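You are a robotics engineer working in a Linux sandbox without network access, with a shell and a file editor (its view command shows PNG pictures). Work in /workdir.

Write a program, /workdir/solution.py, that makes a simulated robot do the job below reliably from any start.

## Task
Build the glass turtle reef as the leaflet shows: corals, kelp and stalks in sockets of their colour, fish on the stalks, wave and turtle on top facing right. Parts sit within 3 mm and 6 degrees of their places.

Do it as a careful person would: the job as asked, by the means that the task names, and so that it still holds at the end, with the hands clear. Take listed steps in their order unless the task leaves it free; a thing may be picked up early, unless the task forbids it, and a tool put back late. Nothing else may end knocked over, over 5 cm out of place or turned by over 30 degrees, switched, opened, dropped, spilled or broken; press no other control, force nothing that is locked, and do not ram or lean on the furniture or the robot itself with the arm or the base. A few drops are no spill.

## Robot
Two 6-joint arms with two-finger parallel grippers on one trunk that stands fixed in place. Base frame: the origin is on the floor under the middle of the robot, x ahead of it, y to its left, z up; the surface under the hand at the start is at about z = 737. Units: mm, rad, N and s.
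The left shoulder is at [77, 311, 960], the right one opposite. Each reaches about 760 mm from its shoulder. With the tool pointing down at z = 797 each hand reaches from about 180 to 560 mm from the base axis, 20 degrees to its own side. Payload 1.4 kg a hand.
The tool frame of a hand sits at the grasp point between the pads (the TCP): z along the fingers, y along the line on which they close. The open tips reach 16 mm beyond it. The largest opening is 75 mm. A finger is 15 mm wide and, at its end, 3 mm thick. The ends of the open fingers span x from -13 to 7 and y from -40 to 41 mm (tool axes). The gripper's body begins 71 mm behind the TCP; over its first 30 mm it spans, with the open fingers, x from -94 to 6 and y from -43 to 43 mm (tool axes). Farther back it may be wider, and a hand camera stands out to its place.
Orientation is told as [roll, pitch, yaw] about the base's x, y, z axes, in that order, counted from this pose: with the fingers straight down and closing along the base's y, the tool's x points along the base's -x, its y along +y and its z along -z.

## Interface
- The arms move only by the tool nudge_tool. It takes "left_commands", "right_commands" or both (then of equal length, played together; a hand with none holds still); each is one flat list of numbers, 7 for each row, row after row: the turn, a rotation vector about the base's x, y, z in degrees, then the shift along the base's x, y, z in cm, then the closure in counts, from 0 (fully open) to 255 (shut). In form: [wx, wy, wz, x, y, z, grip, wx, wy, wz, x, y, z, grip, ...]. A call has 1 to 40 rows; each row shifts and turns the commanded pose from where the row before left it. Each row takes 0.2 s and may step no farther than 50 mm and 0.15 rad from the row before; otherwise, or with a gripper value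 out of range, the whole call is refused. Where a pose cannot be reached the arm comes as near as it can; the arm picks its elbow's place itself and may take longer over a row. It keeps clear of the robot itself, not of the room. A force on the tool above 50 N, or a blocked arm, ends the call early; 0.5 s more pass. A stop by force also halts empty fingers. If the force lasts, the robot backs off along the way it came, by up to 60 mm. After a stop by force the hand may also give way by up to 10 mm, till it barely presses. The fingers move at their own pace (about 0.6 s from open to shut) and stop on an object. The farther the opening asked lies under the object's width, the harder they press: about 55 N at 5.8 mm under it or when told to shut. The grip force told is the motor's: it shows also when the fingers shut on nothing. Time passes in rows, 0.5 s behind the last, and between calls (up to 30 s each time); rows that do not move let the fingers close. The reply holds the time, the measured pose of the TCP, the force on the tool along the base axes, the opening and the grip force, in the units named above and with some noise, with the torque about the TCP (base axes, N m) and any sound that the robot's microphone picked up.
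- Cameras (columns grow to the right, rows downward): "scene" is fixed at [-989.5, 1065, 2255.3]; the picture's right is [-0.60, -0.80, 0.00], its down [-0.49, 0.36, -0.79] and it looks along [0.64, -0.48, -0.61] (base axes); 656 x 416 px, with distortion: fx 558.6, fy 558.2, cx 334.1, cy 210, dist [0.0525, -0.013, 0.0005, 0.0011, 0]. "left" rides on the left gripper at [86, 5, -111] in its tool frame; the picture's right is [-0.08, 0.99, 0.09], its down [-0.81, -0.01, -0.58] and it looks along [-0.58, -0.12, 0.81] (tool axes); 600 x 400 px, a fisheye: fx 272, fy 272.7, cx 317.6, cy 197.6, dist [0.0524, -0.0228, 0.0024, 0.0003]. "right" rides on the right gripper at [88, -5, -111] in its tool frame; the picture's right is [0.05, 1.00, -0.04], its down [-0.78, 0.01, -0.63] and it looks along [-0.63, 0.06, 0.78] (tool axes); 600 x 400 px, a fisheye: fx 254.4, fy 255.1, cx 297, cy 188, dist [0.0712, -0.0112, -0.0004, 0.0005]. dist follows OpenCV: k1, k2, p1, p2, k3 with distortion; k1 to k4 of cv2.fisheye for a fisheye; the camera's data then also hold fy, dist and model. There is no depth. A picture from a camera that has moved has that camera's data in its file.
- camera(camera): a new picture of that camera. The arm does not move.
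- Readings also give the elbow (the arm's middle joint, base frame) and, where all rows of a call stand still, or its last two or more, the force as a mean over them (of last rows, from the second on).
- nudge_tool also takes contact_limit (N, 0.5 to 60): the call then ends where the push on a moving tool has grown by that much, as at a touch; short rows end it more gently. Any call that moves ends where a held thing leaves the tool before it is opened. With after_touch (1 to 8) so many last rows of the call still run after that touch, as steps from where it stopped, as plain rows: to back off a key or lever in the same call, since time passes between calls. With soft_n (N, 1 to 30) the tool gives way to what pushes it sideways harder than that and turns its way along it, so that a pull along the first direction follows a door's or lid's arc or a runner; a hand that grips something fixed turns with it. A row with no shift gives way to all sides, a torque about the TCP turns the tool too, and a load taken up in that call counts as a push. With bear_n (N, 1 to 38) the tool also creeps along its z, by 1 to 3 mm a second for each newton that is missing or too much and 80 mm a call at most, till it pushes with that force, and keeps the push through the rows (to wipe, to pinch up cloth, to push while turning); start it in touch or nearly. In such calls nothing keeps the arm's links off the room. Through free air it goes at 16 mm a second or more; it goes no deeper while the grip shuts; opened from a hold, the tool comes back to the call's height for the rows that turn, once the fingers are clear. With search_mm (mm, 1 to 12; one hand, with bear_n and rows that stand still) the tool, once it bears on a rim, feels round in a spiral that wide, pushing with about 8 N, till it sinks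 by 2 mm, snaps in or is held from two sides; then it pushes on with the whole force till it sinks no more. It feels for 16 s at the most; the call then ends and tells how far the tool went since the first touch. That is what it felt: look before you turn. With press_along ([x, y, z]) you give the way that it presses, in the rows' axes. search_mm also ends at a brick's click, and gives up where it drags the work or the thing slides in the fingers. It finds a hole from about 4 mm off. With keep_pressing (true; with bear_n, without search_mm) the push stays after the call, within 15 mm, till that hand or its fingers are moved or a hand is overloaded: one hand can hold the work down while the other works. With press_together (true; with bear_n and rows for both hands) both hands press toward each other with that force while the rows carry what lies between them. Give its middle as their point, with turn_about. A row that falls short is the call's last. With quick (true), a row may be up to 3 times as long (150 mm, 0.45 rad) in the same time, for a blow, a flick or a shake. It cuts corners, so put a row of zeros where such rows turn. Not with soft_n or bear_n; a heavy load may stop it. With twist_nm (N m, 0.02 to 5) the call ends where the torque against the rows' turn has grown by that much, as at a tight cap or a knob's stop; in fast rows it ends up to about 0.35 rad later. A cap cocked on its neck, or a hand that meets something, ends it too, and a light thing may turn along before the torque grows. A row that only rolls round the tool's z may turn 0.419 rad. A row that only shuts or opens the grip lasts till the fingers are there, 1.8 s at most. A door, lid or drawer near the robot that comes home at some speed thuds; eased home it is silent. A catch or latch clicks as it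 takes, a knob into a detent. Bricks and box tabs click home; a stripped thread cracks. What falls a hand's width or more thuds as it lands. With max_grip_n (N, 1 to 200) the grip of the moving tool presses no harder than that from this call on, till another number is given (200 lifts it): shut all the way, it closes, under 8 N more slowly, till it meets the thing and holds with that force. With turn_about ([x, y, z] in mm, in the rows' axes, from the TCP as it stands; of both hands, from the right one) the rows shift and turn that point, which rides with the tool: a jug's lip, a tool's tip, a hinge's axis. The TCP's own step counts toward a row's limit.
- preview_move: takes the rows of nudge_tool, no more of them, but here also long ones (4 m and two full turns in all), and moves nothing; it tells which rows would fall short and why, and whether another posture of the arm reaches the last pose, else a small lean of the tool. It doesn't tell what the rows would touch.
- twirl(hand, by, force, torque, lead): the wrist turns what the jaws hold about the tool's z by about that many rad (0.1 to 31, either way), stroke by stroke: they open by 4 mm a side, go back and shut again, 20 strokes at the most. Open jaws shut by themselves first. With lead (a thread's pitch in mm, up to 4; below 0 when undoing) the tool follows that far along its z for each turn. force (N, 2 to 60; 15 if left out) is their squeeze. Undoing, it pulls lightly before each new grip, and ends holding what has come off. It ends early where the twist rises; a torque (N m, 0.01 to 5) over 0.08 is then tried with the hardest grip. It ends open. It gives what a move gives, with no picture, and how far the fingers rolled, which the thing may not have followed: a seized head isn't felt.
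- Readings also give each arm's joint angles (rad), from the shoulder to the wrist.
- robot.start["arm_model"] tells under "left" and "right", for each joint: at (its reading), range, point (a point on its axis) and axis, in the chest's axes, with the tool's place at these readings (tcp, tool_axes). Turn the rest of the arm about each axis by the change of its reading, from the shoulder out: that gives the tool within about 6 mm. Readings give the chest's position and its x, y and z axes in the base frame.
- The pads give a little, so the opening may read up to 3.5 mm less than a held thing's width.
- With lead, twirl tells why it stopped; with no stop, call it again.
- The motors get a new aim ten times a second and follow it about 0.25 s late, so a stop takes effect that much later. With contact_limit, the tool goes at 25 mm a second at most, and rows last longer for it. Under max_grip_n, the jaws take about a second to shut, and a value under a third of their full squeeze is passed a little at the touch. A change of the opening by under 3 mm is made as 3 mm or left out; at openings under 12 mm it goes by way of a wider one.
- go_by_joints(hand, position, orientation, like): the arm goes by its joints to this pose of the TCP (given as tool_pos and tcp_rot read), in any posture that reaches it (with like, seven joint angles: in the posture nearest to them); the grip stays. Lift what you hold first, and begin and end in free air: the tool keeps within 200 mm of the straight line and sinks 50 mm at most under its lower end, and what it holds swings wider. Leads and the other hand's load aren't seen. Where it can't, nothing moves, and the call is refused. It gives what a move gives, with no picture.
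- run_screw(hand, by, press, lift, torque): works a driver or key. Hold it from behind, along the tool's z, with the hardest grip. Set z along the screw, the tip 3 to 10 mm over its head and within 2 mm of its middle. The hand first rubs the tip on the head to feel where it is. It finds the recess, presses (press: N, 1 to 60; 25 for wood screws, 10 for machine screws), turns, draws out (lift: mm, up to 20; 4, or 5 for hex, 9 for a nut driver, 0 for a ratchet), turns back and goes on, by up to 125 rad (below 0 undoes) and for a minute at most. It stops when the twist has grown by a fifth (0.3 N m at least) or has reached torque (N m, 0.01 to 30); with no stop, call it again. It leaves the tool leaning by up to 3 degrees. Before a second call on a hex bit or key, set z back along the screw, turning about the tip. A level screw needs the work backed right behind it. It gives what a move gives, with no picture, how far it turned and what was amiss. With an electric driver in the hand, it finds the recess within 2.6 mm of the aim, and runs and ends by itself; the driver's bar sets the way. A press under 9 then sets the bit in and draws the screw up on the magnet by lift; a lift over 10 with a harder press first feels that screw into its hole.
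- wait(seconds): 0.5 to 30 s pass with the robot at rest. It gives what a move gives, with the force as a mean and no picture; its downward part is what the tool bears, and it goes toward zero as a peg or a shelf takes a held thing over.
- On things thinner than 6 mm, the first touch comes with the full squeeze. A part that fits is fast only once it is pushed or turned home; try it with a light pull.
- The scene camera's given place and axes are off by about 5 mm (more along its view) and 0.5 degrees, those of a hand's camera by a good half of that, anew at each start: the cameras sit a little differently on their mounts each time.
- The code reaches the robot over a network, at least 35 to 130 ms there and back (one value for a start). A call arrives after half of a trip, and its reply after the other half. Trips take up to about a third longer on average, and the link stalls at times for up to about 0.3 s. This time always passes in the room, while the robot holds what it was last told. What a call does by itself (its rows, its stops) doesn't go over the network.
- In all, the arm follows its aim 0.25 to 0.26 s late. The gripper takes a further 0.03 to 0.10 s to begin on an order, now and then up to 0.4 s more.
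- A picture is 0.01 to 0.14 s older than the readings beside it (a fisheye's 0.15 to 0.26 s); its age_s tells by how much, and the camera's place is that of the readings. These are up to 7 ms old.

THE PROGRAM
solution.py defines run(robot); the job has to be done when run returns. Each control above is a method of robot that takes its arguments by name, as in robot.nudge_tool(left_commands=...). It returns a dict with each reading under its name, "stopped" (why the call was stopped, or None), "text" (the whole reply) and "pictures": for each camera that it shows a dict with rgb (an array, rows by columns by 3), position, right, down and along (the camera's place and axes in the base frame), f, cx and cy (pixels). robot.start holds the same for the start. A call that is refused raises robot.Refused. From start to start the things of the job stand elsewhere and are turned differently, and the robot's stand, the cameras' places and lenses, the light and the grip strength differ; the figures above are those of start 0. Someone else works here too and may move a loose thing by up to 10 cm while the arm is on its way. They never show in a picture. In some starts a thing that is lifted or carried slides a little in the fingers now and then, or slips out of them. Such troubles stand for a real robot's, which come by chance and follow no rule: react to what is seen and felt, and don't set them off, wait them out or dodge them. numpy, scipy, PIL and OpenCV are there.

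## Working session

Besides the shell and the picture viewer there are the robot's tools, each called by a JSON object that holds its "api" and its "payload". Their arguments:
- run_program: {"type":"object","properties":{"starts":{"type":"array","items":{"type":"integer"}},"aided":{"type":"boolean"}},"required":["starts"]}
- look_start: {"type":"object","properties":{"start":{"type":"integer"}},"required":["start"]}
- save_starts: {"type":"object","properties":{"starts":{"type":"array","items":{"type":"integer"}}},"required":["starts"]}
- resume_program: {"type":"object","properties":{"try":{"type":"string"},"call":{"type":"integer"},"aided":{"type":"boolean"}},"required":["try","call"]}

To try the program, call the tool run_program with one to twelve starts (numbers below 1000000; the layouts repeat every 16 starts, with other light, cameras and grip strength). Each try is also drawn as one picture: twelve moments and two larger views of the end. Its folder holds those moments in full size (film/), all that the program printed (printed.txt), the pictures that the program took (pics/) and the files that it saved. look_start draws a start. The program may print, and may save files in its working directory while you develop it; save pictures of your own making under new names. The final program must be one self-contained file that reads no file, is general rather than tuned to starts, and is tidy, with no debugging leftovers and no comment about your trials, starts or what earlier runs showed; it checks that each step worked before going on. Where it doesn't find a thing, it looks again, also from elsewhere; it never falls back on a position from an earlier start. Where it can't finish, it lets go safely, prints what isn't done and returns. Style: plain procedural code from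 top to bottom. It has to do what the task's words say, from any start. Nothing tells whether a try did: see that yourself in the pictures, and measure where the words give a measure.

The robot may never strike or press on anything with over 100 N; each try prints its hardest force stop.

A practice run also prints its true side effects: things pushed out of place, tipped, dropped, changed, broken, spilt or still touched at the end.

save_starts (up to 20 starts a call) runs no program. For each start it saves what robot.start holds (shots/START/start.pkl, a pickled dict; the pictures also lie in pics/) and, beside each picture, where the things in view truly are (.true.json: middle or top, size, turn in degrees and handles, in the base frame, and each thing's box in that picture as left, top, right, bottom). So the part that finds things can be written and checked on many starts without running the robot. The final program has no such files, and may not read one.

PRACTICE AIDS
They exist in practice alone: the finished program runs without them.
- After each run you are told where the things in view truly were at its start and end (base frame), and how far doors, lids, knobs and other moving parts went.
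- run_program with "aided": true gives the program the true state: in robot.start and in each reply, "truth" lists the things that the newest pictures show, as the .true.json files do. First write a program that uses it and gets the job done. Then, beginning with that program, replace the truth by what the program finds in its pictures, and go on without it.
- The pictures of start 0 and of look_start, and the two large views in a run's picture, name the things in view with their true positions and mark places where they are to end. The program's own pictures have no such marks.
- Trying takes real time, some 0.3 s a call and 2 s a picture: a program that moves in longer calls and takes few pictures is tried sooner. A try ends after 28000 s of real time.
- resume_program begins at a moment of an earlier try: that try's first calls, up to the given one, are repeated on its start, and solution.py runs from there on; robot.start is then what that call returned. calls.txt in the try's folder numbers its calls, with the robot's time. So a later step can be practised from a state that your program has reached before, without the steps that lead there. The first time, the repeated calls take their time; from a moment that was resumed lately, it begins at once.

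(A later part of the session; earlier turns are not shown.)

```bash
cd /workdir && cat src/g_plan.py src/i_grip.py
```

```text
# ---------------------------------------------------------------- keeping clear
# Everything that is in the way goes into a map of heights over the board, one cell a millimetre.

MAP_CORNER = np.array([-680, -640])
MAP_CELLS = (1020, 1280)
MARGINS = (1, 2, 4, 7, 12)
ARM_GAP = 25
BACK_OFF = 45.0


def stamp(heights, hull):
    """Raises the map to the top of a convex body."""
    low = np.clip(np.floor(hull[:, :2].min(0)).astype(int) - MAP_CORNER, 0, MAP_CELLS)
    high = np.clip(np.ceil(hull[:, :2].max(0)).astype(int) - MAP_CORNER + 1, 0, MAP_CELLS)
    faces = ConvexHull(np.r_[hull, hull - 100 * EZ], qhull_options="QJ").equations
    faces = faces[faces[:, 2] > -1e-3].astype(np.float32)
    cells = np.moveaxis(np.mgrid[low[0]:high[0], low[1]:high[1]], 0, -1).astype(np.float32) + np.float32(MAP_CORNER)
    top = ((0.3 - cells @ faces[:, :2].T - faces[:, 3]) / np.maximum(faces[:, 2], 1e-5)).min(-1)
    window = heights[low[0]:high[0], low[1]:high[1]]
    np.maximum(window, top, out=window)


@lru_cache(4)
def heights_for(board):
    heights = np.empty(MAP_CELLS, np.float32)
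    ahead = np.arange(MAP_CELLS[0])[:, None] + MAP_CORNER[0] - LEAFLET_FOOT * board[4]
    heights[:] = TABLE_TOP + np.clip(ahead * np.tan(np.radians(60)), 0, LEAFLET_HEIGHT)
    for hull in FIXTURES:
        stamp(heights, hull * board[4])
    for hull in [PLATFORM, MAST] + [drum((60, 50)) + foot for foot in ARM_FOOT.values()]:
        stamp(heights, apply(board_from_base(None, np.array(board)), hull))
    return heights


def fixed_heights():
    """The table, the leaflet, the board and the robot's own platform and mast."""
    grain = np.array([3, 20, 3, 0.01, 0.004])
    return heights_for(tuple(np.round(JOB["fit"][:5] / grain) * grain))


def height_at(heights, points):
    cells = (points[..., :2] - (MAP_CORNER - 0.5).astype(np.float32)).astype(np.int32)
    return heights[cells[..., 0].clip(0, MAP_CELLS[0] - 1), cells[..., 1].clip(0, MAP_CELLS[1] - 1)]


def obstacles(but=None):
    """Height maps of all that stands about, widened by each of the margins."""
    heights = fixed_heights().copy()
    for thing in known_things(but):
        if not thing["hand"]:
            for hull in hulls_of(thing):
                stamp(heights, hull)
    for thing in JOB["things"]:
        if thing["pose"] is None:
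            heights = np.maximum(heights, 125 if thing["kind"] == "wave" else 65)
    return [cv2.dilate(heights, (np.hypot(*np.mgrid[-m:m + 1, -m:m + 1]) < m + 0.5).astype(np.uint8)) for m in MARGINS]


def skin(hull, pitch):
    """Points all over a convex body, about a pitch apart."""
    shares = np.mgrid[0:41, 0:41].reshape(2, -1).T / 40
    shares = np.c_[shares, 1 - shares.sum(1)][shares.sum(1) <= 1]
    points = np.vstack([shares @ hull[face] for face in ConvexHull(hull).simplices])
    points = points[np.argsort(-np.linalg.norm(points - hull.mean(0), axis=1))]
    return np.r_[hull, points[np.unique((points // pitch).astype(int) @ (1, 1000, 1000000), return_index=True)[1]]]


FINGER_SKIN = np.r_[skin(np.array(FINGER_HULLS[0], float), 3.5), skin(np.array(FINGER_HULLS[1], float), 8)]
BODY_SKIN = np.vstack([skin(hull, 10) for hull in (box_corners((-97, -46, -101), (10, 46, -62)), WRIST_HULLS[2])]
                      + [skin(hull, 20) for hull in WRIST_HULLS[:2]])
CAMERA_SWEEP = skin(box_corners((70, -20, -175), (102, 20, -130)), 12)
LINK_SKINS = {1: skin(block(40, 45, 100, 300), 40), 2: skin(box_corners((-95, -40, 0), (-25, 40, 280)), 35),
              3: skin(box_corners((-110, -36, 0), (30, 36, 110)), 25)}


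def hand_skin(gap, load=None):
    """Points all over the hand, and over the load that it holds, in the tool's axes."""
    finger = FINGER_SKIN + EY * gap / 2
    return np.vstack([finger, finger * (1, -1, 1), BODY_SKIN] + ([] if load is None else [load]))


def load_skin(hand):
    thing = ARM[hand]["held"]
    return thing and np.vstack([skin(hull, 6) for hull in hulls_of(thing, thing["seat"])])


def arm_skin(hand, q, points):
    """Points on the board that cover an arm at these joint readings, with these points of its tool."""
    links = [(board_from_base(hand) @ link).astype(np.float32) for link in arm_chain(hand, q + joint_errors(hand, q))]
    return np.concatenate([apply(links[k], cloud) for k, cloud in {6: points, **LINK_SKINS}.items()], -2)


def clearance(maps, points, above):
    """For each cloud of points, how many of the margins it keeps while it stays this far above everything."""
    level = np.zeros(len(points), int)
    for k, heights in enumerate(maps):
        still = level == k
        level[still] += (points[still, :, 2] - above > height_at(heights, points[still])).all(1)
    return level


def joints_now(hand):
    return arm_joints(hand, ARM[hand]["command"])[0]


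def arm_tree(hand):
    return cKDTree(arm_skin(hand, joints_now(hand), hand_skin(opening(hand), load_skin(hand))[::3]))


def apart(tree, points):
    """How far each cloud of points stays from the other arm."""
    return np.minimum(tree.query(points[:, ::7], distance_upper_bound=60)[0].min(1), 60)


def near_head(points):
    x, y, z = apply(inverse(board_from_base()), points[points[..., 2] > 550]).T
    return ((x < 130) & (abs(y) < 160) & (z > 1370)).any()


def joint_path(hand, stops):
    """Joint readings from stop to stop, close enough together for a row each."""
    path = []
    for a, b in zip(stops, stops[1:]):
        tools = arm_chain(hand, np.linspace(a, b, 9))[-1]
        steps = inverse(tools[:-1]) @ tools[1:]
        rows = max(np.linalg.norm(steps[:, :3, 3], axis=1).max() / 24,
                   np.linalg.norm(turn_vector(steps[:, :3, :3]), axis=1).max() / 0.11)
        path += list(np.linspace(a, b, int(8 * rows) + 2)[1:])


def route(hand, goal, maps):
    """Poses on a way by the joints that keeps above the things and off the robot itself, or None."""
    ends, tree, random = np.array([joints_now(hand), goal]), arm_tree(other_hand(hand)), JOB["random"]
    points, tools = hand_skin(opening(hand), load_skin(hand)), arm_chain(hand, ends)[-1]
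    backed = arm_joints(hand, shifted(tools, -BACK_OFF * tools[:, :3, 2]))[0]
    levels, gaps = clearance(maps, arm_skin(hand, ends, points), 3), apart(tree, arm_skin(hand, ends, points))
    best, least, refusals = None, np.inf, 0
    for k in range(90):
        vias = (backed if k > 3 and k % 2 == 0 else ends) - np.array([0, 0.12, 0.04, 0, 0, 0]) * (k % 4 if k < 12 else 3)
        if k > 4:
            vias += random.normal(size=(2, 6)) * (0.25, 0.25, 0.25, 0.4, 0.3, 0.3) * min(k / 15, 1)
        stops = np.r_[ends[:1], np.clip(vias, JOINT_LOW + 0.02, JOINT_HIGH - 0.02), ends[1:]] if k else ends
        path = joint_path(hand, stops)
        poses, rows = arm_chain(hand, path)[-1], np.arange(len(path))
        cloud = arm_skin(hand, np.r_[path, (path + np.r_[ends[:1], path[:-1]]) / 2], points)
        level = clearance(maps, cloud, 12)
        cost = 0.1 * len(path) + ((len(maps) - level) ** 2).sum() / 10
        keep_off = np.minimum(np.minimum(gaps[0] + 5 * rows, gaps[1] + 5 * rows[::-1]) - 3, ARM_GAP)
        if (cost < least and (clearance(maps, cloud[level < 3], 2) >= min(3, *levels)).all()
                and not near_head(cloud) and abs(arm_joints(hand, poses)[0] - path).max() < 0.01
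                and (apart(tree, cloud[:len(path)]) > keep_off).all()):
            if in_reach(hand, poses):
                best, least = poses, cost
            else:
                refusals += 1
        if refusals > 4 or best is not None and (k >= 30 or least <= 0.1 * len(best) + 6 * (k >= 3)):
            break
    note("route", hand, k, "%.1f" % least, None if best is None else len(best), levels, gaps)  # DEV
    return best


def travel(hand, goal, rest=3, may_park=True):
    """Takes an arm to these joint readings; the other arm makes way if it has to. True if it got there."""
    there = arm_skin(hand, np.linspace(joints_now(hand), goal, 6)[1:], hand_skin(60, load_skin(hand)))
    if may_park and apart(arm_tree(other_hand(hand)), there).min() < 45:
        park(other_hand(hand))
    path = route(hand, goal, obstacles())
    if path is None and may_park and park(other_hand(hand)):
        path = route(hand, goal, obstacles())
    if path is None or not play(hand, path, rest):
        return False
    lag = difference(path[-1], read_pose(hand))
    if np.linalg.norm(lag[3:]) < 10 and np.linalg.norm(lag[:3]) < 0.045:
        return True
    ARM[hand]["command"] = read_pose(hand)
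    return play(hand, line(read_pose(hand), path[-1], 10), rest)


def park(hand, may_ask=True):
    """Takes an arm to its own side, after the other arm if that lies across its way."""
    goal = np.array([0.7 if hand == "left" else -0.7, -0.2, 1.7, 1.1, 0, 0])
    return travel(hand, goal, 0, False) or may_ask and park(other_hand(hand), False) and park(hand, False)


def viewpoints(hand, spot, distance, earlier, thing, slope):
    """Joint readings from which the hand's camera sees a spot well, from another side than the earlier views."""
    random, count, seat = JOB["random"], 40000, camera_seat(hand)
    toward = apply(inverse(board_from_base(hand)), spot) - ARM_FOOT[hand]
    q = random.uniform((-0.9, 0, 1.5, -0.1, -1.4, -1.95), (0.9, 0, 1.5, 2.2, 1.4, 1.95), (count, 6))
    q[:, 0] += np.arctan2(toward[1], toward[0])
    tools, sight = true_pose(hand, q), open_sight(hand, ARM[hand]["lens"])
    border = cv2.distanceTransform(np.pad(sight, 1), cv2.DIST_L2, 3)[1:-1, 1:-1]
    aims = random.choice(ARM[hand]["rays"][border > (90 if thing and thing["kind"] == "wave" else 55)], count)
    sights = (tools[:, :3, :3] @ seat[:3, :3] @ aims[..., None])[..., 0]
    ranges = distance * (1 + 1.8 * random.random(count) ** 2)
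    tools[:, :3, 3] = spot - sights * ranges[:, None] - tools[:, :3, :3] @ seat[:3, 3]
    q, room = motor_joints(hand, tools)
    maps, tree, points = obstacles(), arm_tree(other_hand(hand)), hand_skin(opening(hand))
    rough = apply(tools.astype(np.float32), points[::50])
    some = np.flatnonzero((room > 0.04) & (clearance(maps[-1:], rough, 15) > 0))
    some = some[apart(tree, rough[some]) > ARM_GAP + 8]
    pixels = project(ARM[hand]["lens"], apply(inverse(tools[some] @ seat), EDGES[::16, :3] * size()))
    cost = (3 * np.log(ranges[some]) + 1.5 * (np.arcsin(-sights[some, 2]) - slope) ** 2 + 0.7 * aims[some, 0] ** 2
            - 5 * np.minimum(sample(sight.astype(np.float32), pixels).mean(1), 0.3)
            + 0.06 * abs(q[some] - joints_now(hand)).sum(1)
            + 2 * np.maximum(sights[some, 1] * np.sign(ARM_FOOT[hand][1]), 0) ** 2)
    for view in earlier:
        cost += 2 * (sights[some] @ unit(spot - view["camera"][:3, 3])) ** 4
    if thing and thing["kind"] == "fish" and thing["pose"] is not None:
        cost += (sights[some] @ thing["pose"][:3, 0]) ** 2
    screens = obstacles(thing)[1] if thing else fixed_heights()
    for few in np.array_split(some[np.argsort(cost)], len(some) // 60 + 1):
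        lines = spot - sights[few, None] * np.linspace(12, ranges[few], 50).T[..., None]
        few = few[(clearance([screens], lines, 1) > 0) & (tree.query(lines[:, 3:], distance_upper_bound=9)[0].min(1) > 9)]
        cloud = arm_skin(hand, q[few].reshape(-1, 6), points)
        yield from q[few[(clearance(maps[-1:], cloud, 15) > 0) & (apart(tree, cloud) > ARM_GAP + 8)][:1]]


def look_at(hand, spot, distance, earlier=(), thing=None, slope=0.9):
    """A list with a picture of a spot by this hand, or an empty one if it can't get a view of it."""
    if ARM[hand]["held"]:
        return []
    barred = []
    for goal in islice(viewpoints(hand, np.asarray(spot, float), distance, earlier, thing, slope), 40):
        if len(barred) < 8 and all(abs(goal - other)[:5].max() > 0.4 for other in barred):
            if travel(hand, goal, may_park=False):
                return [look(hand)]
            barred.append(goal)
    return []


def nearer_hand(spot):
    return HANDS[int(apply(inverse(board_from_base()), spot)[1] < 0)]


def rack_poses(kind):
    return pose(None, (RACK_ENTRIES - EZ * DEPTHS[kind]) * size())


# ---------------------------------------------------------------- choosing a grip
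# A handle is a place where a part can be pinched: its middle, the line on which the fingers close,
# its width, and what speaks against it. A grip is the tool's pose on a handle, in the part's frame.

HANDLES = dict(
    anemone=[((0, 0, 31), EY, 20.2, 0)], brain=[((0, 0, 27), EY, 22.2, 0)], staghorn=[((0, 0, 30), EY, 18.4, 0)],
    sponge=[((0, 0, 26), EY, 16.4, 0)], kelp=[((0, 0, 33), EY, 15, 0), ((0, 0, 48), EY, 15, 0.5)],
    stalk=[((0, 0, 32), EY, 7.2, 0), ((0, 0, 50), EY, 7.2, 0.3)],
    fish=[((0, 0, 14), EY, 14.5, 0), ((-2.3, 0, 16), EX, 33.5, 2.5), ((0, 0, 2), EY, 14.2, 3), ((0, 0, 1), EX, 14.2, 3)],
    wave=[((3.75, 0, 107), EX, 21.2, 0), ((3.75, 0, 110), EX, 21.2, 0.5), ((3.75, 0, 107), EY, 18.7, 0.2),
          ((3.75, 0, 110), EY, 18.7, 0.7), ((0, 0, 16), EX, 22.8, 1), ((0, 0, 13), EX, 22.8, 2.5),
          ((0, 0, 16), EY, 26, 3), ((0, 0, 14), EY, 26, 3.5), ((0, 0, 6), EX, 9, 1), ((0, 0, 6), EY, 15, 1),
          ((-13, 7, 60), EX, 20, 2), ((-13, -7, 60), EX, 20, 2), ((-9, 0, 81), EY, 47, 2.5), ((30, 0, 82), EZ, 31, 8),
          ((3.75, 0, 109), (0.75, 0.66, 0), 28, 4), ((3.75, 0, 109), (-0.75, 0.66, 0), 28, 4)],
    turtle=[((-2, 0, 22), EY, 35, 0), ((7, 0, 23), EX, 60, 2.5), ((0, 0, 3), EY, 7.2, 3), ((0, 0, 3), EX, 10.4, 3)])
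PAD = np.array([-1.2, 0.0, 7.5])
SPREAD = 10.0
TIGHTNESS = np.array([np.inf, 6, 3, 1.2, 0.4, 0])
DETOUR = 4.0
AIR_LEVEL = 165.0


def spun(thing, grips):
    """Each grip at all the turns that make no difference to the part."""
    spins = np.arange(24 if thing["kind"] in PEGS else 1)[:, None] * np.pi / 12
    return pose(turn(EZ * spins)) @ grips[:, None]


@lru_cache(32)
def free_grips(kind, scale):
    """The grips on a kind of part in which the open hand does not touch it: pose, width and cost."""
    rows, peg = [], kind in PEGS
    hulls = [ConvexHull(piece["hull"] * scale) for piece in SHAPES[kind]]
    for middle, across, width, cost in HANDLES[kind]:
        points, frame = hand_skin(width * scale + SPREAD - 4), turn(unit(np.cross(EY, across)) * np.arccos(across[1]))
        for flip in (0,) if peg else (0, np.pi):
            for lean in np.radians(np.arange(-90, 90.1, 7.5) if peg else np.arange(-180, 180, 15)):
                axes = frame @ tool_axes(flip, lean)
                hold = pose(axes, np.array(middle) * scale - axes @ PAD)
                cloud, gap = apply(hold, points), 2.0
                for hull in hulls:
                    near = cloud[((cloud > hull.min_bound - 2) & (cloud < hull.max_bound + 2)).all(1)]
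                    gap = (near @ hull.equations[:, :3].T + hull.equations[:, 3]).max(1).min(initial=gap)
                if gap > 0:
                    rows.append((hold, width * scale, cost + 0.6 * abs(np.sin(2 * lean)) + 0.5 * (2 - gap)))
    return rows


def grips_of(thing):
    """A part's grips, their widths and their costs. If it is held, the last is the grip that it is held by."""
    rows = free_grips(thing["kind"], round(size(), 2))
    if thing["hand"]:
        rows = rows + [(inverse(thing["seat"]), opening(thing["hand"]), 0)]
    return tuple(np.array(column) for column in zip(*rows))


def rate(thing, place, grips, widths, maps, loose=False):
    """For each hand and grip on the thing at this place, what speaks against it, and the tool's best pose."""
    tools = place @ spun(thing, grips)
    aloft = middle_of(thing, place)[2] > AIR_LEVEL
    costs, poses = np.full((2,) + tools.shape[:2], np.inf), np.array([tools, tools])
    for h, hand in enumerate(HANDS):
        q, room = motor_joints(hand, np.array([tools, shifted(tools, -BACK_OFF * tools[..., :3, 2]),
                                               shifted(tools, EZ * 30)]))
        q, room = q[0], room.min(0)
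        for width in np.unique(widths):
            some = (room > 0.01) & (widths == width)[:, None]
            if not some.any():
                continue
            cloud, rise = arm_skin(hand, q[some], hand_skin(width + SPREAD, CAMERA_SWEEP)), np.zeros(some.sum())
            if loose:
                most = np.clip(apply(tools[some], [PAD])[:, 0, 2] - cloud[..., 2].min(1) - 2, 0, 7)
                rise = np.clip((height_at(maps[0], cloud) + 0.8 - cloud[..., 2]).max(1), 0, most)
                cloud[..., 2] += rise[:, None]
            costs[h][some] = (TIGHTNESS[clearance(maps, cloud, 25 if aloft else 0.7)] + 0.2 * rise
                              + 100 * np.maximum(0.2 - room[some], 0) ** 2 + (not aloft) * 2 * tools[some, 2, 1] ** 2)
            poses[h][some, 2, 3] += rise
        for failed in (tool for who, tool in JOB["failures"] if who == hand):
            costs[h] += 2 * np.exp(-(((tools - failed) / (0.5, 0.5, 0.5, 20)) ** 2).sum((2, 3)))
    return costs.min(2), np.take_along_axis(poses, costs.argmin(2)[..., None, None, None], 2)[:, :, 0]


def sunk(thing, entry):
    return shifted(entry, -EZ * DEPTHS[thing["kind"]] * size())


def stands_for(thing):
    """The free holes and stands of the kit that take this part."""
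    if thing["kind"] in PEGS:
        entries = [(np.r_[hole, RACK_TOP], 0) for hole in RACK_HOLES]
    elif thing["kind"] == "fish":
        entries = [(stand + EZ * DEPTHS["fish"], yaw) for stand in FISH_STANDS for yaw in range(0, 360, 45)]
    else:
        entries = [(WAVE_STAND if thing["kind"] == "wave" else TURTLE_STAND, yaw) for yaw in (-90, 90)]
    heights = obstacles(thing)[-1]
    return [pose(turn(EZ * np.radians(yaw)), place * size()) for place, yaw in entries
            if height_at(heights, place * size()) < place[2] * size() + 1]


def patches_for(thing):
    """Poses in which a held thing, tilted as it is, touches a free patch of the mat."""
    heights, places = obstacles(thing)[-1], []
    for x, y, yaw in JOB["random"].uniform((MAT[0], MAT[2], -np.pi), (MAT[1], MAT[3], np.pi), (500, 3)):
        place = pose(turn(EZ * yaw) @ thing["pose"][:3, :3], (x, y, 0))
        corners = np.vstack(hulls_of(thing, place))
        if (abs(height_at(heights, corners)) < 1).all():
            places.append(shifted(place, -EZ * corners[:, 2].min()))
    return places


def air_poses(thing):
    """Poses in the air between the arms, in which a part may go from hand to hand."""
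    random = np.random.default_rng(0)
    middles = apply(board_from_base(), random.uniform((270, -90, 0), (420, 90, 0), (90, 3)))
    middles[:, 2] = AIR_LEVEL + random.uniform(5, 110, 90)
    axes = Rotation.random(90, random).as_matrix()
    return pose(axes, middles - axes @ middle_of(thing, np.eye(4)))


def pair_costs(grips, widths):
    """What speaks against two hands taking each two of the grips at once; inf if they would touch."""
    reaches = (apply(hold, hand_skin(width + SPREAD)) @ BALL.T for hold, width in zip(grips, widths))
    spans = np.array([(reach.min(0), reach.max(0)) for reach in reaches])
    gaps = np.array([(spans[:, 0] - high).max(1) for high in spans[:, 1]])
    crossed = (abs(grips[:, :3, 1] @ grips[:, :3, 1].T) < 0.3) & (np.maximum.outer(widths, widths) > 30)
    gaps = np.maximum(gaps, gaps.T) + 10 * crossed
    return np.where(gaps > 4, 8 / np.maximum(gaps, 4), np.inf)


def next_move(thing, entry):
    """The first move of the cheapest way to get a thing into its place, by way of stands or the other hand if need be.

    Gives its cost, the hand that takes the thing next and the tool's pose for that, or the place to bring it to.
    If there is no way, the move is the easiest one that picks the thing up.
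    """
    grips, widths, own = grips_of(thing)
    maps = obstacles(thing)
    if thing["hand"]:
        reached, tools = np.full((2, len(grips)), np.inf), None
        reached[HANDS.index(thing["hand"]), -1] = 0
    else:
        reached, tools = rate(thing, thing["pose"], grips, widths, maps, loose=True)
    reached = reached + own
    last, last_tools = rate(thing, sunk(thing, entry), grips, widths, maps)
    first = np.empty((2, len(grips)), object)
    for h, g in np.argwhere(np.isfinite(reached)):
        first[h, g] = (dict(place=last_tools[h, g] @ thing["seat"], final=True) if thing["hand"] else
                       dict(hand=HANDS[h], grip=inverse(thing["pose"]) @ tools[h, g], width=widths[g]))
    if (reached + last).min() > reached.min() + last.min() + DETOUR + 1:
        stops = [sunk(thing, stand) for stand in stands_for(thing)]
        stops += [] if thing["kind"] in PEGS else list(air_poses(thing))
        pairs = None if thing["kind"] in PEGS else pair_costs(grips, widths)
        rated = [rate(thing, stop, grips, widths, maps) for stop in stops]
        for _ in range(3):
            before, moves = reached.copy(), first.copy()
            for stop, (costs, poses) in zip(stops, rated):
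                aloft = middle_of(thing, stop)[2] > AIR_LEVEL
                arrivals = before + costs
                for h, g in np.argwhere(np.isfinite(arrivals) & (aloft | (arrivals == arrivals.min()))):
                    onward = arrivals[h, g] + DETOUR + costs + own
                    if aloft:
                        onward[h], onward[1 - h] = np.inf, onward[1 - h] + pairs[g]
                    for k, j in np.argwhere(onward < reached):
                        reached[k, j], first[k, j] = onward[k, j], moves[h, g]
                        if moves[h, g].get("final"):
                            first[k, j] = dict(place=poses[h, g] @ thing["seat"])
                            if aloft:
                                first[k, j].update(hand=HANDS[k], grip=grips[j], width=widths[j])
    total = reached + last
    return total.min(), first.flat[(total if np.isfinite(total.min()) else reached).argmin()]


def cost_from(thing, place, entry):
    """The cost of getting a thing into the entry if it rested in this place."""
    now = dict(thing)
    thing.update(pose=place, hand=None)
    cost = next_move(thing, entry)[0]
    thing.update(now)
    return cost
```

```bash
cd /workdir && cat src/j_handle.py src/z_run.py
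```

```text
# ---------------------------------------------------------------- taking and setting down

HOVER = 12.0
# For each part: how many taps seek its opening, their spacing, and the circles in which it is stirred if it sticks.
SEEKING = dict(dict.fromkeys(PEGS, (5, 1.0, (2.5, 4))), fish=(7, 0.5, ()), wave=(8, 0.6, (1.5, 2)), turtle=(7, 0.55, (2, 3)))


def go_near(hand, tool, way, may_park=True):
    goal, room = motor_joints(hand, shifted(tool, way))
    return room > -0.01 and travel(hand, goal, may_park=may_park)


def draw_back(hand):
    """Opens the fingers a little and draws the hand back along them."""
    thing, ARM[hand]["held"] = ARM[hand]["held"], None
    if thing:
        thing["hand"] = None
    if ARM[hand]["grip"] == counts(0):
        grip(hand, max(opening(hand) + SPREAD, 17))
    glide(hand, shifted(tool_now(hand), -BACK_OFF * tool_now(hand)[:3, 2]), 7, 3)


def take(hand, thing, hold, width):
    """Takes a thing from where it rests, or from the other hand. True if this hand then holds it."""
    giver, tool = thing["hand"], thing["pose"] @ hold
    way = -BACK_OFF * tool[:3, 2]
    ARM[hand]["grip"] = counts(width + SPREAD)
    if not go_near(hand, tool, way, not giver) or thing["pose"] is None or not (confirm(thing, [look(hand)]) or giver):
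        return False
    change, tool = difference(thing["pose"] @ hold, tool), thing["pose"] @ hold
    if (np.linalg.norm(change[3:]) > 8 or np.linalg.norm(change[:3]) > 0.25
            or not in_reach(hand, line(ARM[hand]["command"], motor_pose(hand, tool), 12))):
        return False
    if np.linalg.norm(change[3:]) > 2 or np.linalg.norm(change[:3]) > 0.08:
        glide(hand, shifted(tool, way), rest=0)
    spot = apply(tool, PAD)
    if not (glide(hand, tool, 6, contact_limit=20) and settle(hand, tool, spot, 1.0) < 3 and thing["hand"] == giver):
        draw_back(hand)
        thing["vague"] = True
        return False
    grip(hand, 0, max_grip_n=15)
    note("TAKE", thing["kind"], hand, "gap %.1f of %.1f" % (opening(hand), width), "lean %.0f" % np.degrees(np.arccos(min(1, -tool[2, 2]))), apply(hold, PAD))  # DEV
    if abs(opening(hand) - width) > (5 if thing["kind"] == "wave" else 3.5) or thing["pose"] is None:
        grip(hand, max(opening(hand), width) + SPREAD)
        draw_back(hand)
        thing["vague"] = True
        return False
    seat = inverse(tool_now(hand)) @ thing["pose"]
    seat[1, 3] -= apply(inverse(tool_now(hand)), spot)[1]
    if giver:
        ARM[giver]["held"] = None
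    thing.update(hand=hand, seat=seat, width=opening(hand), goal=None, misses=0)
    ARM[hand]["held"] = thing
    grip(hand, 0, max_grip_n=40)
    if giver:
        draw_back(giver)
    return thing["hand"] == hand


def way_out(hand):
    """Poses that ease what a hand holds away from the edge of the robot's platform, over what lies low in its way."""
    load, maps, tools = load_skin(hand), obstacles(), [tool_now(hand)]
    points, from_lip = hand_skin(opening(hand), load), shifted(inverse(board_from_base()), -PLATFORM_LIP)
    while len(tools) < 45 and apply(from_lip @ tools[-1], load)[:, 0].min() < (10 if len(tools) == 1 else 16):
        steps = JOB["random"].uniform(-1, 1, (200, 6))
        tried = nudged(tools[-1], steps * (0.03, 0.03, 0.03, 2.5, 2.5, 2.5)).astype(np.float32)
        cloud, (ahead, _, above) = apply(tried, points), apply(from_lip @ tried, points).T
        depths = np.array([height_at(heights, cloud) + 3 - cloud[..., 2] for heights in maps])
        cost = (depths.max(2, initial=0, where=depths < 30).sum(0) + 6 * np.minimum(2 - ahead, above).max(0, initial=0)
                - 2 * ahead[-len(load):].min(0) + (steps ** 2).sum(1) - 200 * np.minimum(motor_joints(hand, tried)[1], 0.05))
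        tools.append(tried[cost.argmin()])
    return [ARM[hand]["command"] @ inverse(tools[0]) @ tool for tool in tools[1:]]


def lift(hand, thing):
    """Raises a thing; one that lies at or under the edge of the robot's platform is first drawn away from there."""
    for _ in range(2):
        path = thing["hand"] and not in_hole(thing) and way_out(hand)
        if path:
            note("WAYOUT", len(path), difference(path[-1], ARM[hand]["command"]) * [57, 57, 57, 1, 1, 1])  # DEV
            play(hand, path)
        if path and thing["hand"]:
            measure_held(hand, thing, middle_of(thing))
    start = ARM[hand]["command"]
    free = shifted(start, EZ * (DEPTHS[thing["kind"]] + 5))
    play(hand, line(start, free, 4) + line(free, shifted(start, EZ * 32), 10))
    return thing["hand"] == hand


def measure_held(hand, thing, spot):
    """Finds how the thing sits in the fingers, with both hands' cameras. Gives the pictures if that worked."""
    views, wave, least = [look(hand)], thing["kind"] == "wave", LEAST_SHARE[thing["kind"]]
    for last in (False, True):
        views += look_at(other_hand(hand), spot, 170 if wave else 120, views, thing, 0.5)
        if thing["hand"] != hand:
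            return []
        pads, fits, slide = tool_now(hand) @ pose(None, PAD), [], np.clip(abs(opening(hand) - thing["width"]), 2, 8)
        spreads = [0.06, 0.035 if thing["kind"] == "fish" else 0.08, 0.05, slide, 0.6, slide]
        for swing in (0, 0.25, -0.25, 0.5, -0.5, 0.8, -0.8):
            if not fits or last and fits[0][2] < least + 0.07:
                guess = swung(pads[:3, 3], pads[:3, 1] * swing) @ thing["pose"]
                fits.append(fit_thing(thing, guess, views, doubt_about(guess, pads, spreads)))
        place, doubt, share = max(fits, key=lambda fit: fit[2] + 0.08 * (fit is fits[0]))
        note("HELD" if last or share > least and doubt[3, 3] + doubt[4, 4] < 1 and not (wave or thing["misses"]) else "held", thing["kind"], len(views), "share %.2f" % share, "sd %.1f" % np.sqrt(doubt[3, 3] + doubt[4, 4]), difference(place, thing["pose"]) * [57, 57, 57, 1, 1, 1])  # DEV
        if share > least and (last or doubt[3, 3] + doubt[4, 4] < 1 and not (wave or thing["misses"])):
            thing.update(pose=place, seat=inverse(tool_now(hand)) @ place, width=opening(hand))
            return views
    return []


def steer(hand, thing, spot):
    """Brings a held thing's foot down to a spot in short steps, each of which makes up for the joints' friction.

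    False if something keeps it from there.
    """
    for k in range(9):
        if thing["hand"] != hand:
            return False
        miss = spot - thing["pose"][:3, 3]
        if -0.7 < miss[2] < 1.2 and np.linalg.norm(miss[:2]) < 0.45 + 0.05 * k:
            return True
        step = np.r_[np.clip(0.7 * miss[:2], -2, 2), max(miss[2], -1.5) * (not 0 < miss[2] < 1.2)]
        play(hand, [shifted(ARM[hand]["command"], step @ board_from_base(hand)[:3, :3])], 0)
    return thing["hand"] == hand and np.linalg.norm(spot - thing["pose"][:3, 3]) < 5


def lower(hand, thing, entry):
    """Lowers a held thing step by step, stirring it where it sticks, till something bears it."""
    arm, stirs, floor = ARM[hand], list(SEEKING[thing["kind"]][2]), sunk(thing, entry)[2, 3]
    sag, load = arm["command"][2, 3] - read_pose(hand)[2, 3], JOB["reading"][hand + "_wrist_force"][2]
    while thing["hand"] == hand and thing["pose"][2, 3] > floor - 4:
        aim, height = arm["command"], thing["pose"][2, 3]
        push, force = read_pose(hand)[2, 3] + sag - aim[2, 3], JOB["reading"][hand + "_wrist_force"][2] - load
        if push < 7 and force < 4.5:
            path = line(aim, shifted(aim, -EZ * np.clip(9 - push, 2, 4.5 if floor + 4 < height < entry[2, 3] - 2 else 3)), 1.8)
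        elif stirs and floor + 2 < height < entry[2, 3] + (-1.5 if thing["kind"] == "wave" else 3):
            radius = stirs.pop(0)
            path = [shifted(aim, radius * turn(EZ * k * np.pi / 3)[0]) for k in range(7)] + [aim]
        else:
            break
        if not play(hand, path):
            break


def feel_in(hand, thing, entry):
    """Taps the thing's foot round the opening till it goes in, and pushes it on. True if it went in."""
    (taps, pitch, _), arm, depth = SEEKING[thing["kind"]], ARM[hand], DEPTHS[thing["kind"]] * size()
    first = JOB["random"].uniform(0, 2 * np.pi)
    glide(hand, shifted(entry, 6.5 * EZ) @ inverse(thing["seat"]), 3)
    for k in range(taps):
        if not steer(hand, thing, entry[:3, 3] + pitch * np.sqrt(k) * turn(EZ * (first + 2.4 * k))[0] + 1.5 * EZ):
            break
        at = thing["hand"] and thing["pose"][:3, 3] - entry[:3, 3]  # DEV
        above = arm["command"]
        lower(hand, thing, entry)
        if thing["hand"] != hand:
            return False
        note("TAP", thing["kind"], k, at, thing["pose"][:3, 3] - entry[:3, 3], JOB["reading"][hand + "_wrist_force"])  # DEV
        if 0.6 * depth < entry[2, 3] - thing["pose"][2, 3] < depth + 4:
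            return True
        play(hand, line(arm["command"], shifted(above, 8 * EZ), 4) + [shifted(above, 5 * EZ), shifted(above, 3 * EZ)])
    play(hand, line(arm["command"], shifted(read_pose(hand), HOVER * EZ), 10))
    return False


def put(hand, thing, place):
    """Sets a held thing into a socket, on a stalk or on a stand. True if it is seen to sit there."""
    entry = shifted(place, EZ * DEPTHS[thing["kind"]] * size())
    before = thing["seat"]
    if not go_near(hand, entry @ inverse(before), EZ * HOVER) or thing["hand"] != hand:
        return False
    views = measure_held(hand, thing, entry[:3, 3] + EZ * (HOVER + 40 * (thing["kind"] == "wave")))
    change = difference(inverse(thing["seat"]), inverse(before))
    if not views or np.linalg.norm(change[3:]) > 5 or np.linalg.norm(change[:3]) > 0.15:
        return False
    bearer, watchers = bearer_at(entry, thing), sorted({view["hand"] for view in views})
    if bearer and not confirm(bearer, views) or not feel_in(hand, thing, entry_on(bearer, entry) if bearer else entry):
        return False
    if bearer and thing["kind"] == "fish":
        return stand_upright(hand, thing, place, watchers)
    play(hand, [read_pose(hand)])
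    if thing["hand"] != hand:
        return False
    draw_back(hand)
    thing["pose"] = place
    return confirm(thing, [look(watcher) for watcher in watchers])


def stand_upright(hand, thing, place, watchers):
    """Lets go of a fish on its stalk. True if it is seen there afterwards.

    A fish is tail-heavy and tips its loose stalk. Rocking it forward first slides the stalk's foot back against
    the socket's wall, which then props it.
    """
    for angle in (0.12, 0.003):
        aim = swung(np.r_[place[:2, 3], STALK_PIVOT], place[:3, 1] * angle) @ place @ pose(turn(EY * 0.01))
        glide(hand, shifted(aim @ inverse(thing["seat"]), 1.5 * EZ), 1.5)
        settle(hand, aim @ inverse(thing["seat"]), aim[:3, 3], 0.8)
    views = [look(watcher) for watcher in watchers]
    if thing["hand"] == hand and confirm(thing, views):
        settle(hand, aim @ inverse(thing["seat"]), aim[:3, 3], 0.6)
    note("UPRIGHT", thing["pose"] is not None and difference(thing["pose"], place) * [57, 57, 57, 1, 1, 1])  # DEV
    draw_back(hand)
    return thing["pose"] is not None and confirm(thing, [look(watcher) for watcher in watchers])


def creep(hand, tool, within):
    """Brings the fingers to a pose in steps too short to jolt anything. False if something keeps them from there."""
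    for k in range(10):
        miss = apply(tool, PAD) - apply(tool_now(hand), PAD)
        if np.linalg.norm((ARM[hand]["command"] - read_pose(hand))[:3, 3]) > 10.5:
            return False
        if np.linalg.norm(miss * (1, 1, 0.4)) < within + 0.03 * k:
            break
        play(hand, [shifted(ARM[hand]["command"], np.clip(0.7 * miss, -2, 2) @ board_from_base(hand)[:3, :3])], 0)
    return True


def rock_upright(fish, place):
    """Rights a tipped fish between the open fingers: one pushes it forward by its tail, the other eases it back.

    False if no hand gets there.
    """
    holds, widths, _ = grips_of(fish)
    holds, gaps, maps, ahead = holds[widths > 30], widths[widths > 30] + 4, obstacles(fish), place[:3, 0]
    costs = np.max([rate(fish, shifted(place, way * ahead), holds, gaps, maps)[0] for way in (-6, 3)], 0)
    h, k = np.unravel_index((costs + JOB["random"].random(costs.shape)).argmin(), costs.shape)
    hand, tool = HANDS[h], place @ holds[k]
    ARM[hand]["grip"] = counts(gaps[k] + SPREAD)
    if np.isinf(costs[h, k]) or not go_near(hand, tool, -BACK_OFF * tool[:3, 2] - 5 * ahead):
        return False
    if not confirm(fish, [look(hand)]):
        return True
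    around = shifted(tool, apply(fish["pose"] @ holds[k] - tool, PAD) * (1, 1, 0) - EZ)
    free, views = glide(hand, around, 6), [look(hand)]
    free = free and creep(hand, around, 0.7)
    if free:
        views += look_at(other_hand(hand), middle_of(fish), 120, views, fish, 0.5)
        grip(hand, gaps[k])
        for near, far, rise, within in ((5.4, 6.4, 2, 0.7), (1.6, -1.9, 1, 0.5)):
            free = free and glide(hand, shifted(tool, near * ahead + rise * EZ), 1.8)
            free = free and creep(hand, shifted(tool, far * ahead + rise * EZ), within) and look(hand)
        grip(hand, gaps[k] + 8)
    draw_back(hand)
    confirm(fish, [look(view["hand"]) for view in views])
    note("ROCK", bool(free), fish["pose"] is not None and difference(inverse(place) @ fish["pose"], np.eye(4)) * [57, 57, 57, 1, 1, 1])  # DEV
    return True


def entry_on(bearer, entry):
    """Where a fish goes on this stalk, or the turtle into this wave."""
    if bearer["kind"] == "wave":
        return bearer["pose"] @ pose(None, SADDLE * size())
    return pose(entry[:3, :3], apply(bearer["pose"], EZ * STALK_LENGTH * size()))


def bearer_at(entry, thing):
    """The stalk or the wave on which a thing is to sit, if any."""
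    kind = dict(fish="stalk", turtle="wave").get(thing["kind"])
    return next((other for other in known_things() if other["kind"] == kind
                 and np.linalg.norm(other["pose"][:2, 3] - entry[:2, 3]) < 10), None)


def pass_over(thing, move):
    """Holds a thing out to the other hand, which takes it."""
    giver = thing["hand"]
    if go_near(giver, move["place"] @ inverse(thing["seat"]), 0 * EZ) and thing["hand"] == giver:
        return measure_held(giver, thing, middle_of(thing)) and take(move["hand"], thing, move["grip"], move["width"])
    return False


def set_down(hand, entry=None):
    """Lays what a hand holds on the mat, if it can in a place from which there is a way to the entry."""
    for _ in range(3):
        thing = ARM[hand]["held"]
        if not thing:
            break
        maps, h, options = obstacles(thing), HANDS.index(hand), []
        for place in patches_for(thing):
            costs, tools = rate(thing, place, inverse(thing["seat"])[None], np.array([opening(hand)]), maps, loose=True)
            options += [(costs[h, 0], tools[h, 0], place)] * int(np.isfinite(costs[h, 0]))
        options.sort(key=lambda option: option[0])
        useful = (option for option in options[:15] if entry is None or np.isfinite(cost_from(thing, option[2], entry)))
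        tool = next(useful, options[0])[1] if options else None
        if options and go_near(hand, tool, 20 * EZ) and thing["hand"] == hand:
            glide(hand, tool, 2, contact_limit=8)
            draw_back(hand)
            lose(thing)


# ---------------------------------------------------------------- the job

STEPS = leaflet()
SETBACKS = 6
MOST_SHIFT, MOST_TURN = 3.0, np.radians(6)
MOST_LEAN = 2.2  # a stalk that leans farther toward its fish's tail creeps over


def entry_of(step):
    """Where the foot of this step's part enters."""
    return pose(STEPS[step][1][:3, :3], STEPS[step][1][:3, 3] * size())


def steps_left():
    return [step for step in range(len(STEPS)) if all(thing["goal"] != step for thing in JOB["things"])]


def misfit(thing, entry):
    """How far a thing is from sitting in this entry, in tolerances."""
    if thing["pose"] is None or thing["hand"]:
        return np.inf
    miss = difference(thing["pose"], sunk(thing, entry))
    angle = np.arccos(min(thing["pose"][2, 2], 1)) if thing["kind"] in PEGS else np.linalg.norm(miss[:3])
    lean = -miss[3:] @ entry[:3, 0] if on_stalk(thing) else 0
    return max(np.linalg.norm(miss[3:]) / MOST_SHIFT, angle / MOST_TURN, lean / MOST_LEAN)


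def only_tipped(thing, entry):
    """True for a fish that sits on its stalk and faces the right way."""
    return misfit(thing, entry) < 3.2 and on_stalk(thing) and abs(difference(thing["pose"], entry)[2]) < 0.065


def make_move(thing, entry, move):
    """Makes the next move of a plan, and notes the tool's pose if it fails, so that the next plan tries another."""
    hand = move.get("hand", thing["hand"])
    tool = move.get("place", thing["pose"]) @ (move["grip"] if "grip" in move else inverse(thing["seat"]))
    if "place" in move:
        done = pass_over(thing, move) if "grip" in move else put(hand, thing, move["place"])
    elif on_stalk(thing) and misfit(thing, entry) < 3.2:
        done = take(hand, thing, move["grip"], move["width"])
        if done:
            views = measure_held(hand, thing, middle_of(thing))
            done = stand_upright(hand, thing, sunk(thing, entry), [view["hand"] for view in views] or [hand])
    else:
        done = take(hand, thing, move["grip"], move["width"]) and lift(hand, thing)
    if not done:
        note("FAILED", thing["kind"], hand)  # DEV
        thing["misses"] += 1
        JOB["failures"].append((hand, tool))


def bring(things, entry, may_clear=True):
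    """Works till one of these like things is seen to sit in the entry. Gives that thing, or None."""
    before = steps_left()
    for attempt in range(24):
        if not find_lost() or steps_left() != before:
            break
        best = min(things, key=lambda thing: misfit(thing, entry))
        if misfit(best, entry) < min(0.72 + 0.025 * attempt, 1):
            return best
        if only_tipped(best, entry) and attempt % 5 < 4 and rock_upright(best, sunk(best, entry)):
            continue
        choice = [thing for thing in things if thing["hand"] or np.linalg.norm((thing["pose"] - entry)[:3, 3]) < 20] or things
        cost, move, thing = min((next_move(thing, entry) + (thing,) for thing in choice), key=lambda plan: plan[0])
        note("PLAN", JOB.get("step"), thing["kind"], "%.1f" % cost, thing["pose"][:3, 3], move and [move.get("hand"), move.get("width"), move.get("final"), move["place"][:3, 3] if "place" in move else ""])  # DEV
        checkpoint()  # DEV
        if thing["vague"] and not thing["hand"]:
            inspect(thing)
        elif np.isfinite(cost) and not (thing["hand"] and thing["misses"] > 5):
            make_move(thing, entry, move)
        elif thing["hand"]:
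            set_down(thing["hand"], entry)
        elif may_clear and clear_round(thing, entry):
            continue
        elif move:
            make_move(thing, entry, move)
        else:
            inspect(choice[attempt % len(choice)])
            if attempt > 2:
                break
    return None


def clear_round(thing, entry):
    """Brings a loose part, or the turtle, to a stand if it keeps the hands from this thing. True if that worked."""
    loose = [other for other in known_things(thing) if other["goal"] is None or other["kind"] == "turtle"]
    for other in sorted(loose, key=lambda other: np.linalg.norm(middle_of(other) - middle_of(thing)))[:3]:
        where = other["pose"]
        for stand in sorted(stands_for(other), key=lambda stand: -np.linalg.norm(stand[:3, 3] - middle_of(thing)))[:2]:
            other["pose"] = sunk(other, stand)
            helps = np.isfinite(next_move(thing, entry)[0])
            other["pose"] = where
            if helps and np.isfinite(next_move(other, stand)[0]):
                other["goal"] = None
                return bring([other], stand, False) is not None
    return False


def build_in(step):
    """Does one step of the leaflet. True if its part then sits in its place."""
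    JOB["step"] = step  # DEV
    for hand in HANDS:
        if ARM[hand]["held"] and ARM[hand]["held"]["kind"] != STEPS[step][0]:
            set_down(hand)
    spare = [thing for thing in JOB["things"] if thing["kind"] == STEPS[step][0] and thing["goal"] is None]
    thing = bring(spare, entry_of(step))
    if thing:
        thing["goal"] = step
    note("STEP", step, thing is not None)  # DEV
    return thing is not None


def check_reef():
    """Looks at the reef from all round; a part that no longer sits in its place counts as not built in.

    A fish or a turtle in its place vouches for the stalk or the wave under it.
    """
    views, vouched = [], []
    for hand, side in zip(HANDS, (1, -1)):
        park(other_hand(hand))
        views += look_at(hand, (-20, 20 * side, 90), 200, slope=0.7)
        for fish in filter(on_stalk, known_things()):
            if fish["pose"][1, 3] * side > -20:
                views += look_at(hand, middle_of(fish), 170, views[-1:], fish, 0.6)
    for thing in known_things()[::-1]:
        step = thing["goal"]
        if views and step not in vouched and confirm(thing, views) and misfit(thing, entry_of(step)) > 0.8:
            inspect(thing)
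            thing["goal"] = step if misfit(thing, entry_of(step)) < 1 else None
        bearer = bearer_at(entry_of(step), thing)
        if bearer and thing["goal"] is not None:
            vouched.append(bearer["goal"])
    return not steps_left()


def run(robot):
    begin(robot)
    try:
        views = find_board()
        if not views:
            print("Not done: the kit's board was not found.")
            return
        views = look_round(views)
        learn_colours(views)
        find_things(views)
        for _ in range(SETBACKS):
            while steps_left() and build_in(steps_left()[0]):
                pass
            if not steps_left() and check_reef():
                break
        for hand in HANDS:
            set_down(hand)
            park(hand)
    except robot.Refused as refusal:
        print("The robot refused a move:", refusal)
    missing = [STEPS[step][0] for step in steps_left()]
    print("Not done, or not seen in place: " + ", ".join(missing) if missing else "The reef is built.")
    note("END", missing)  # DEV
```

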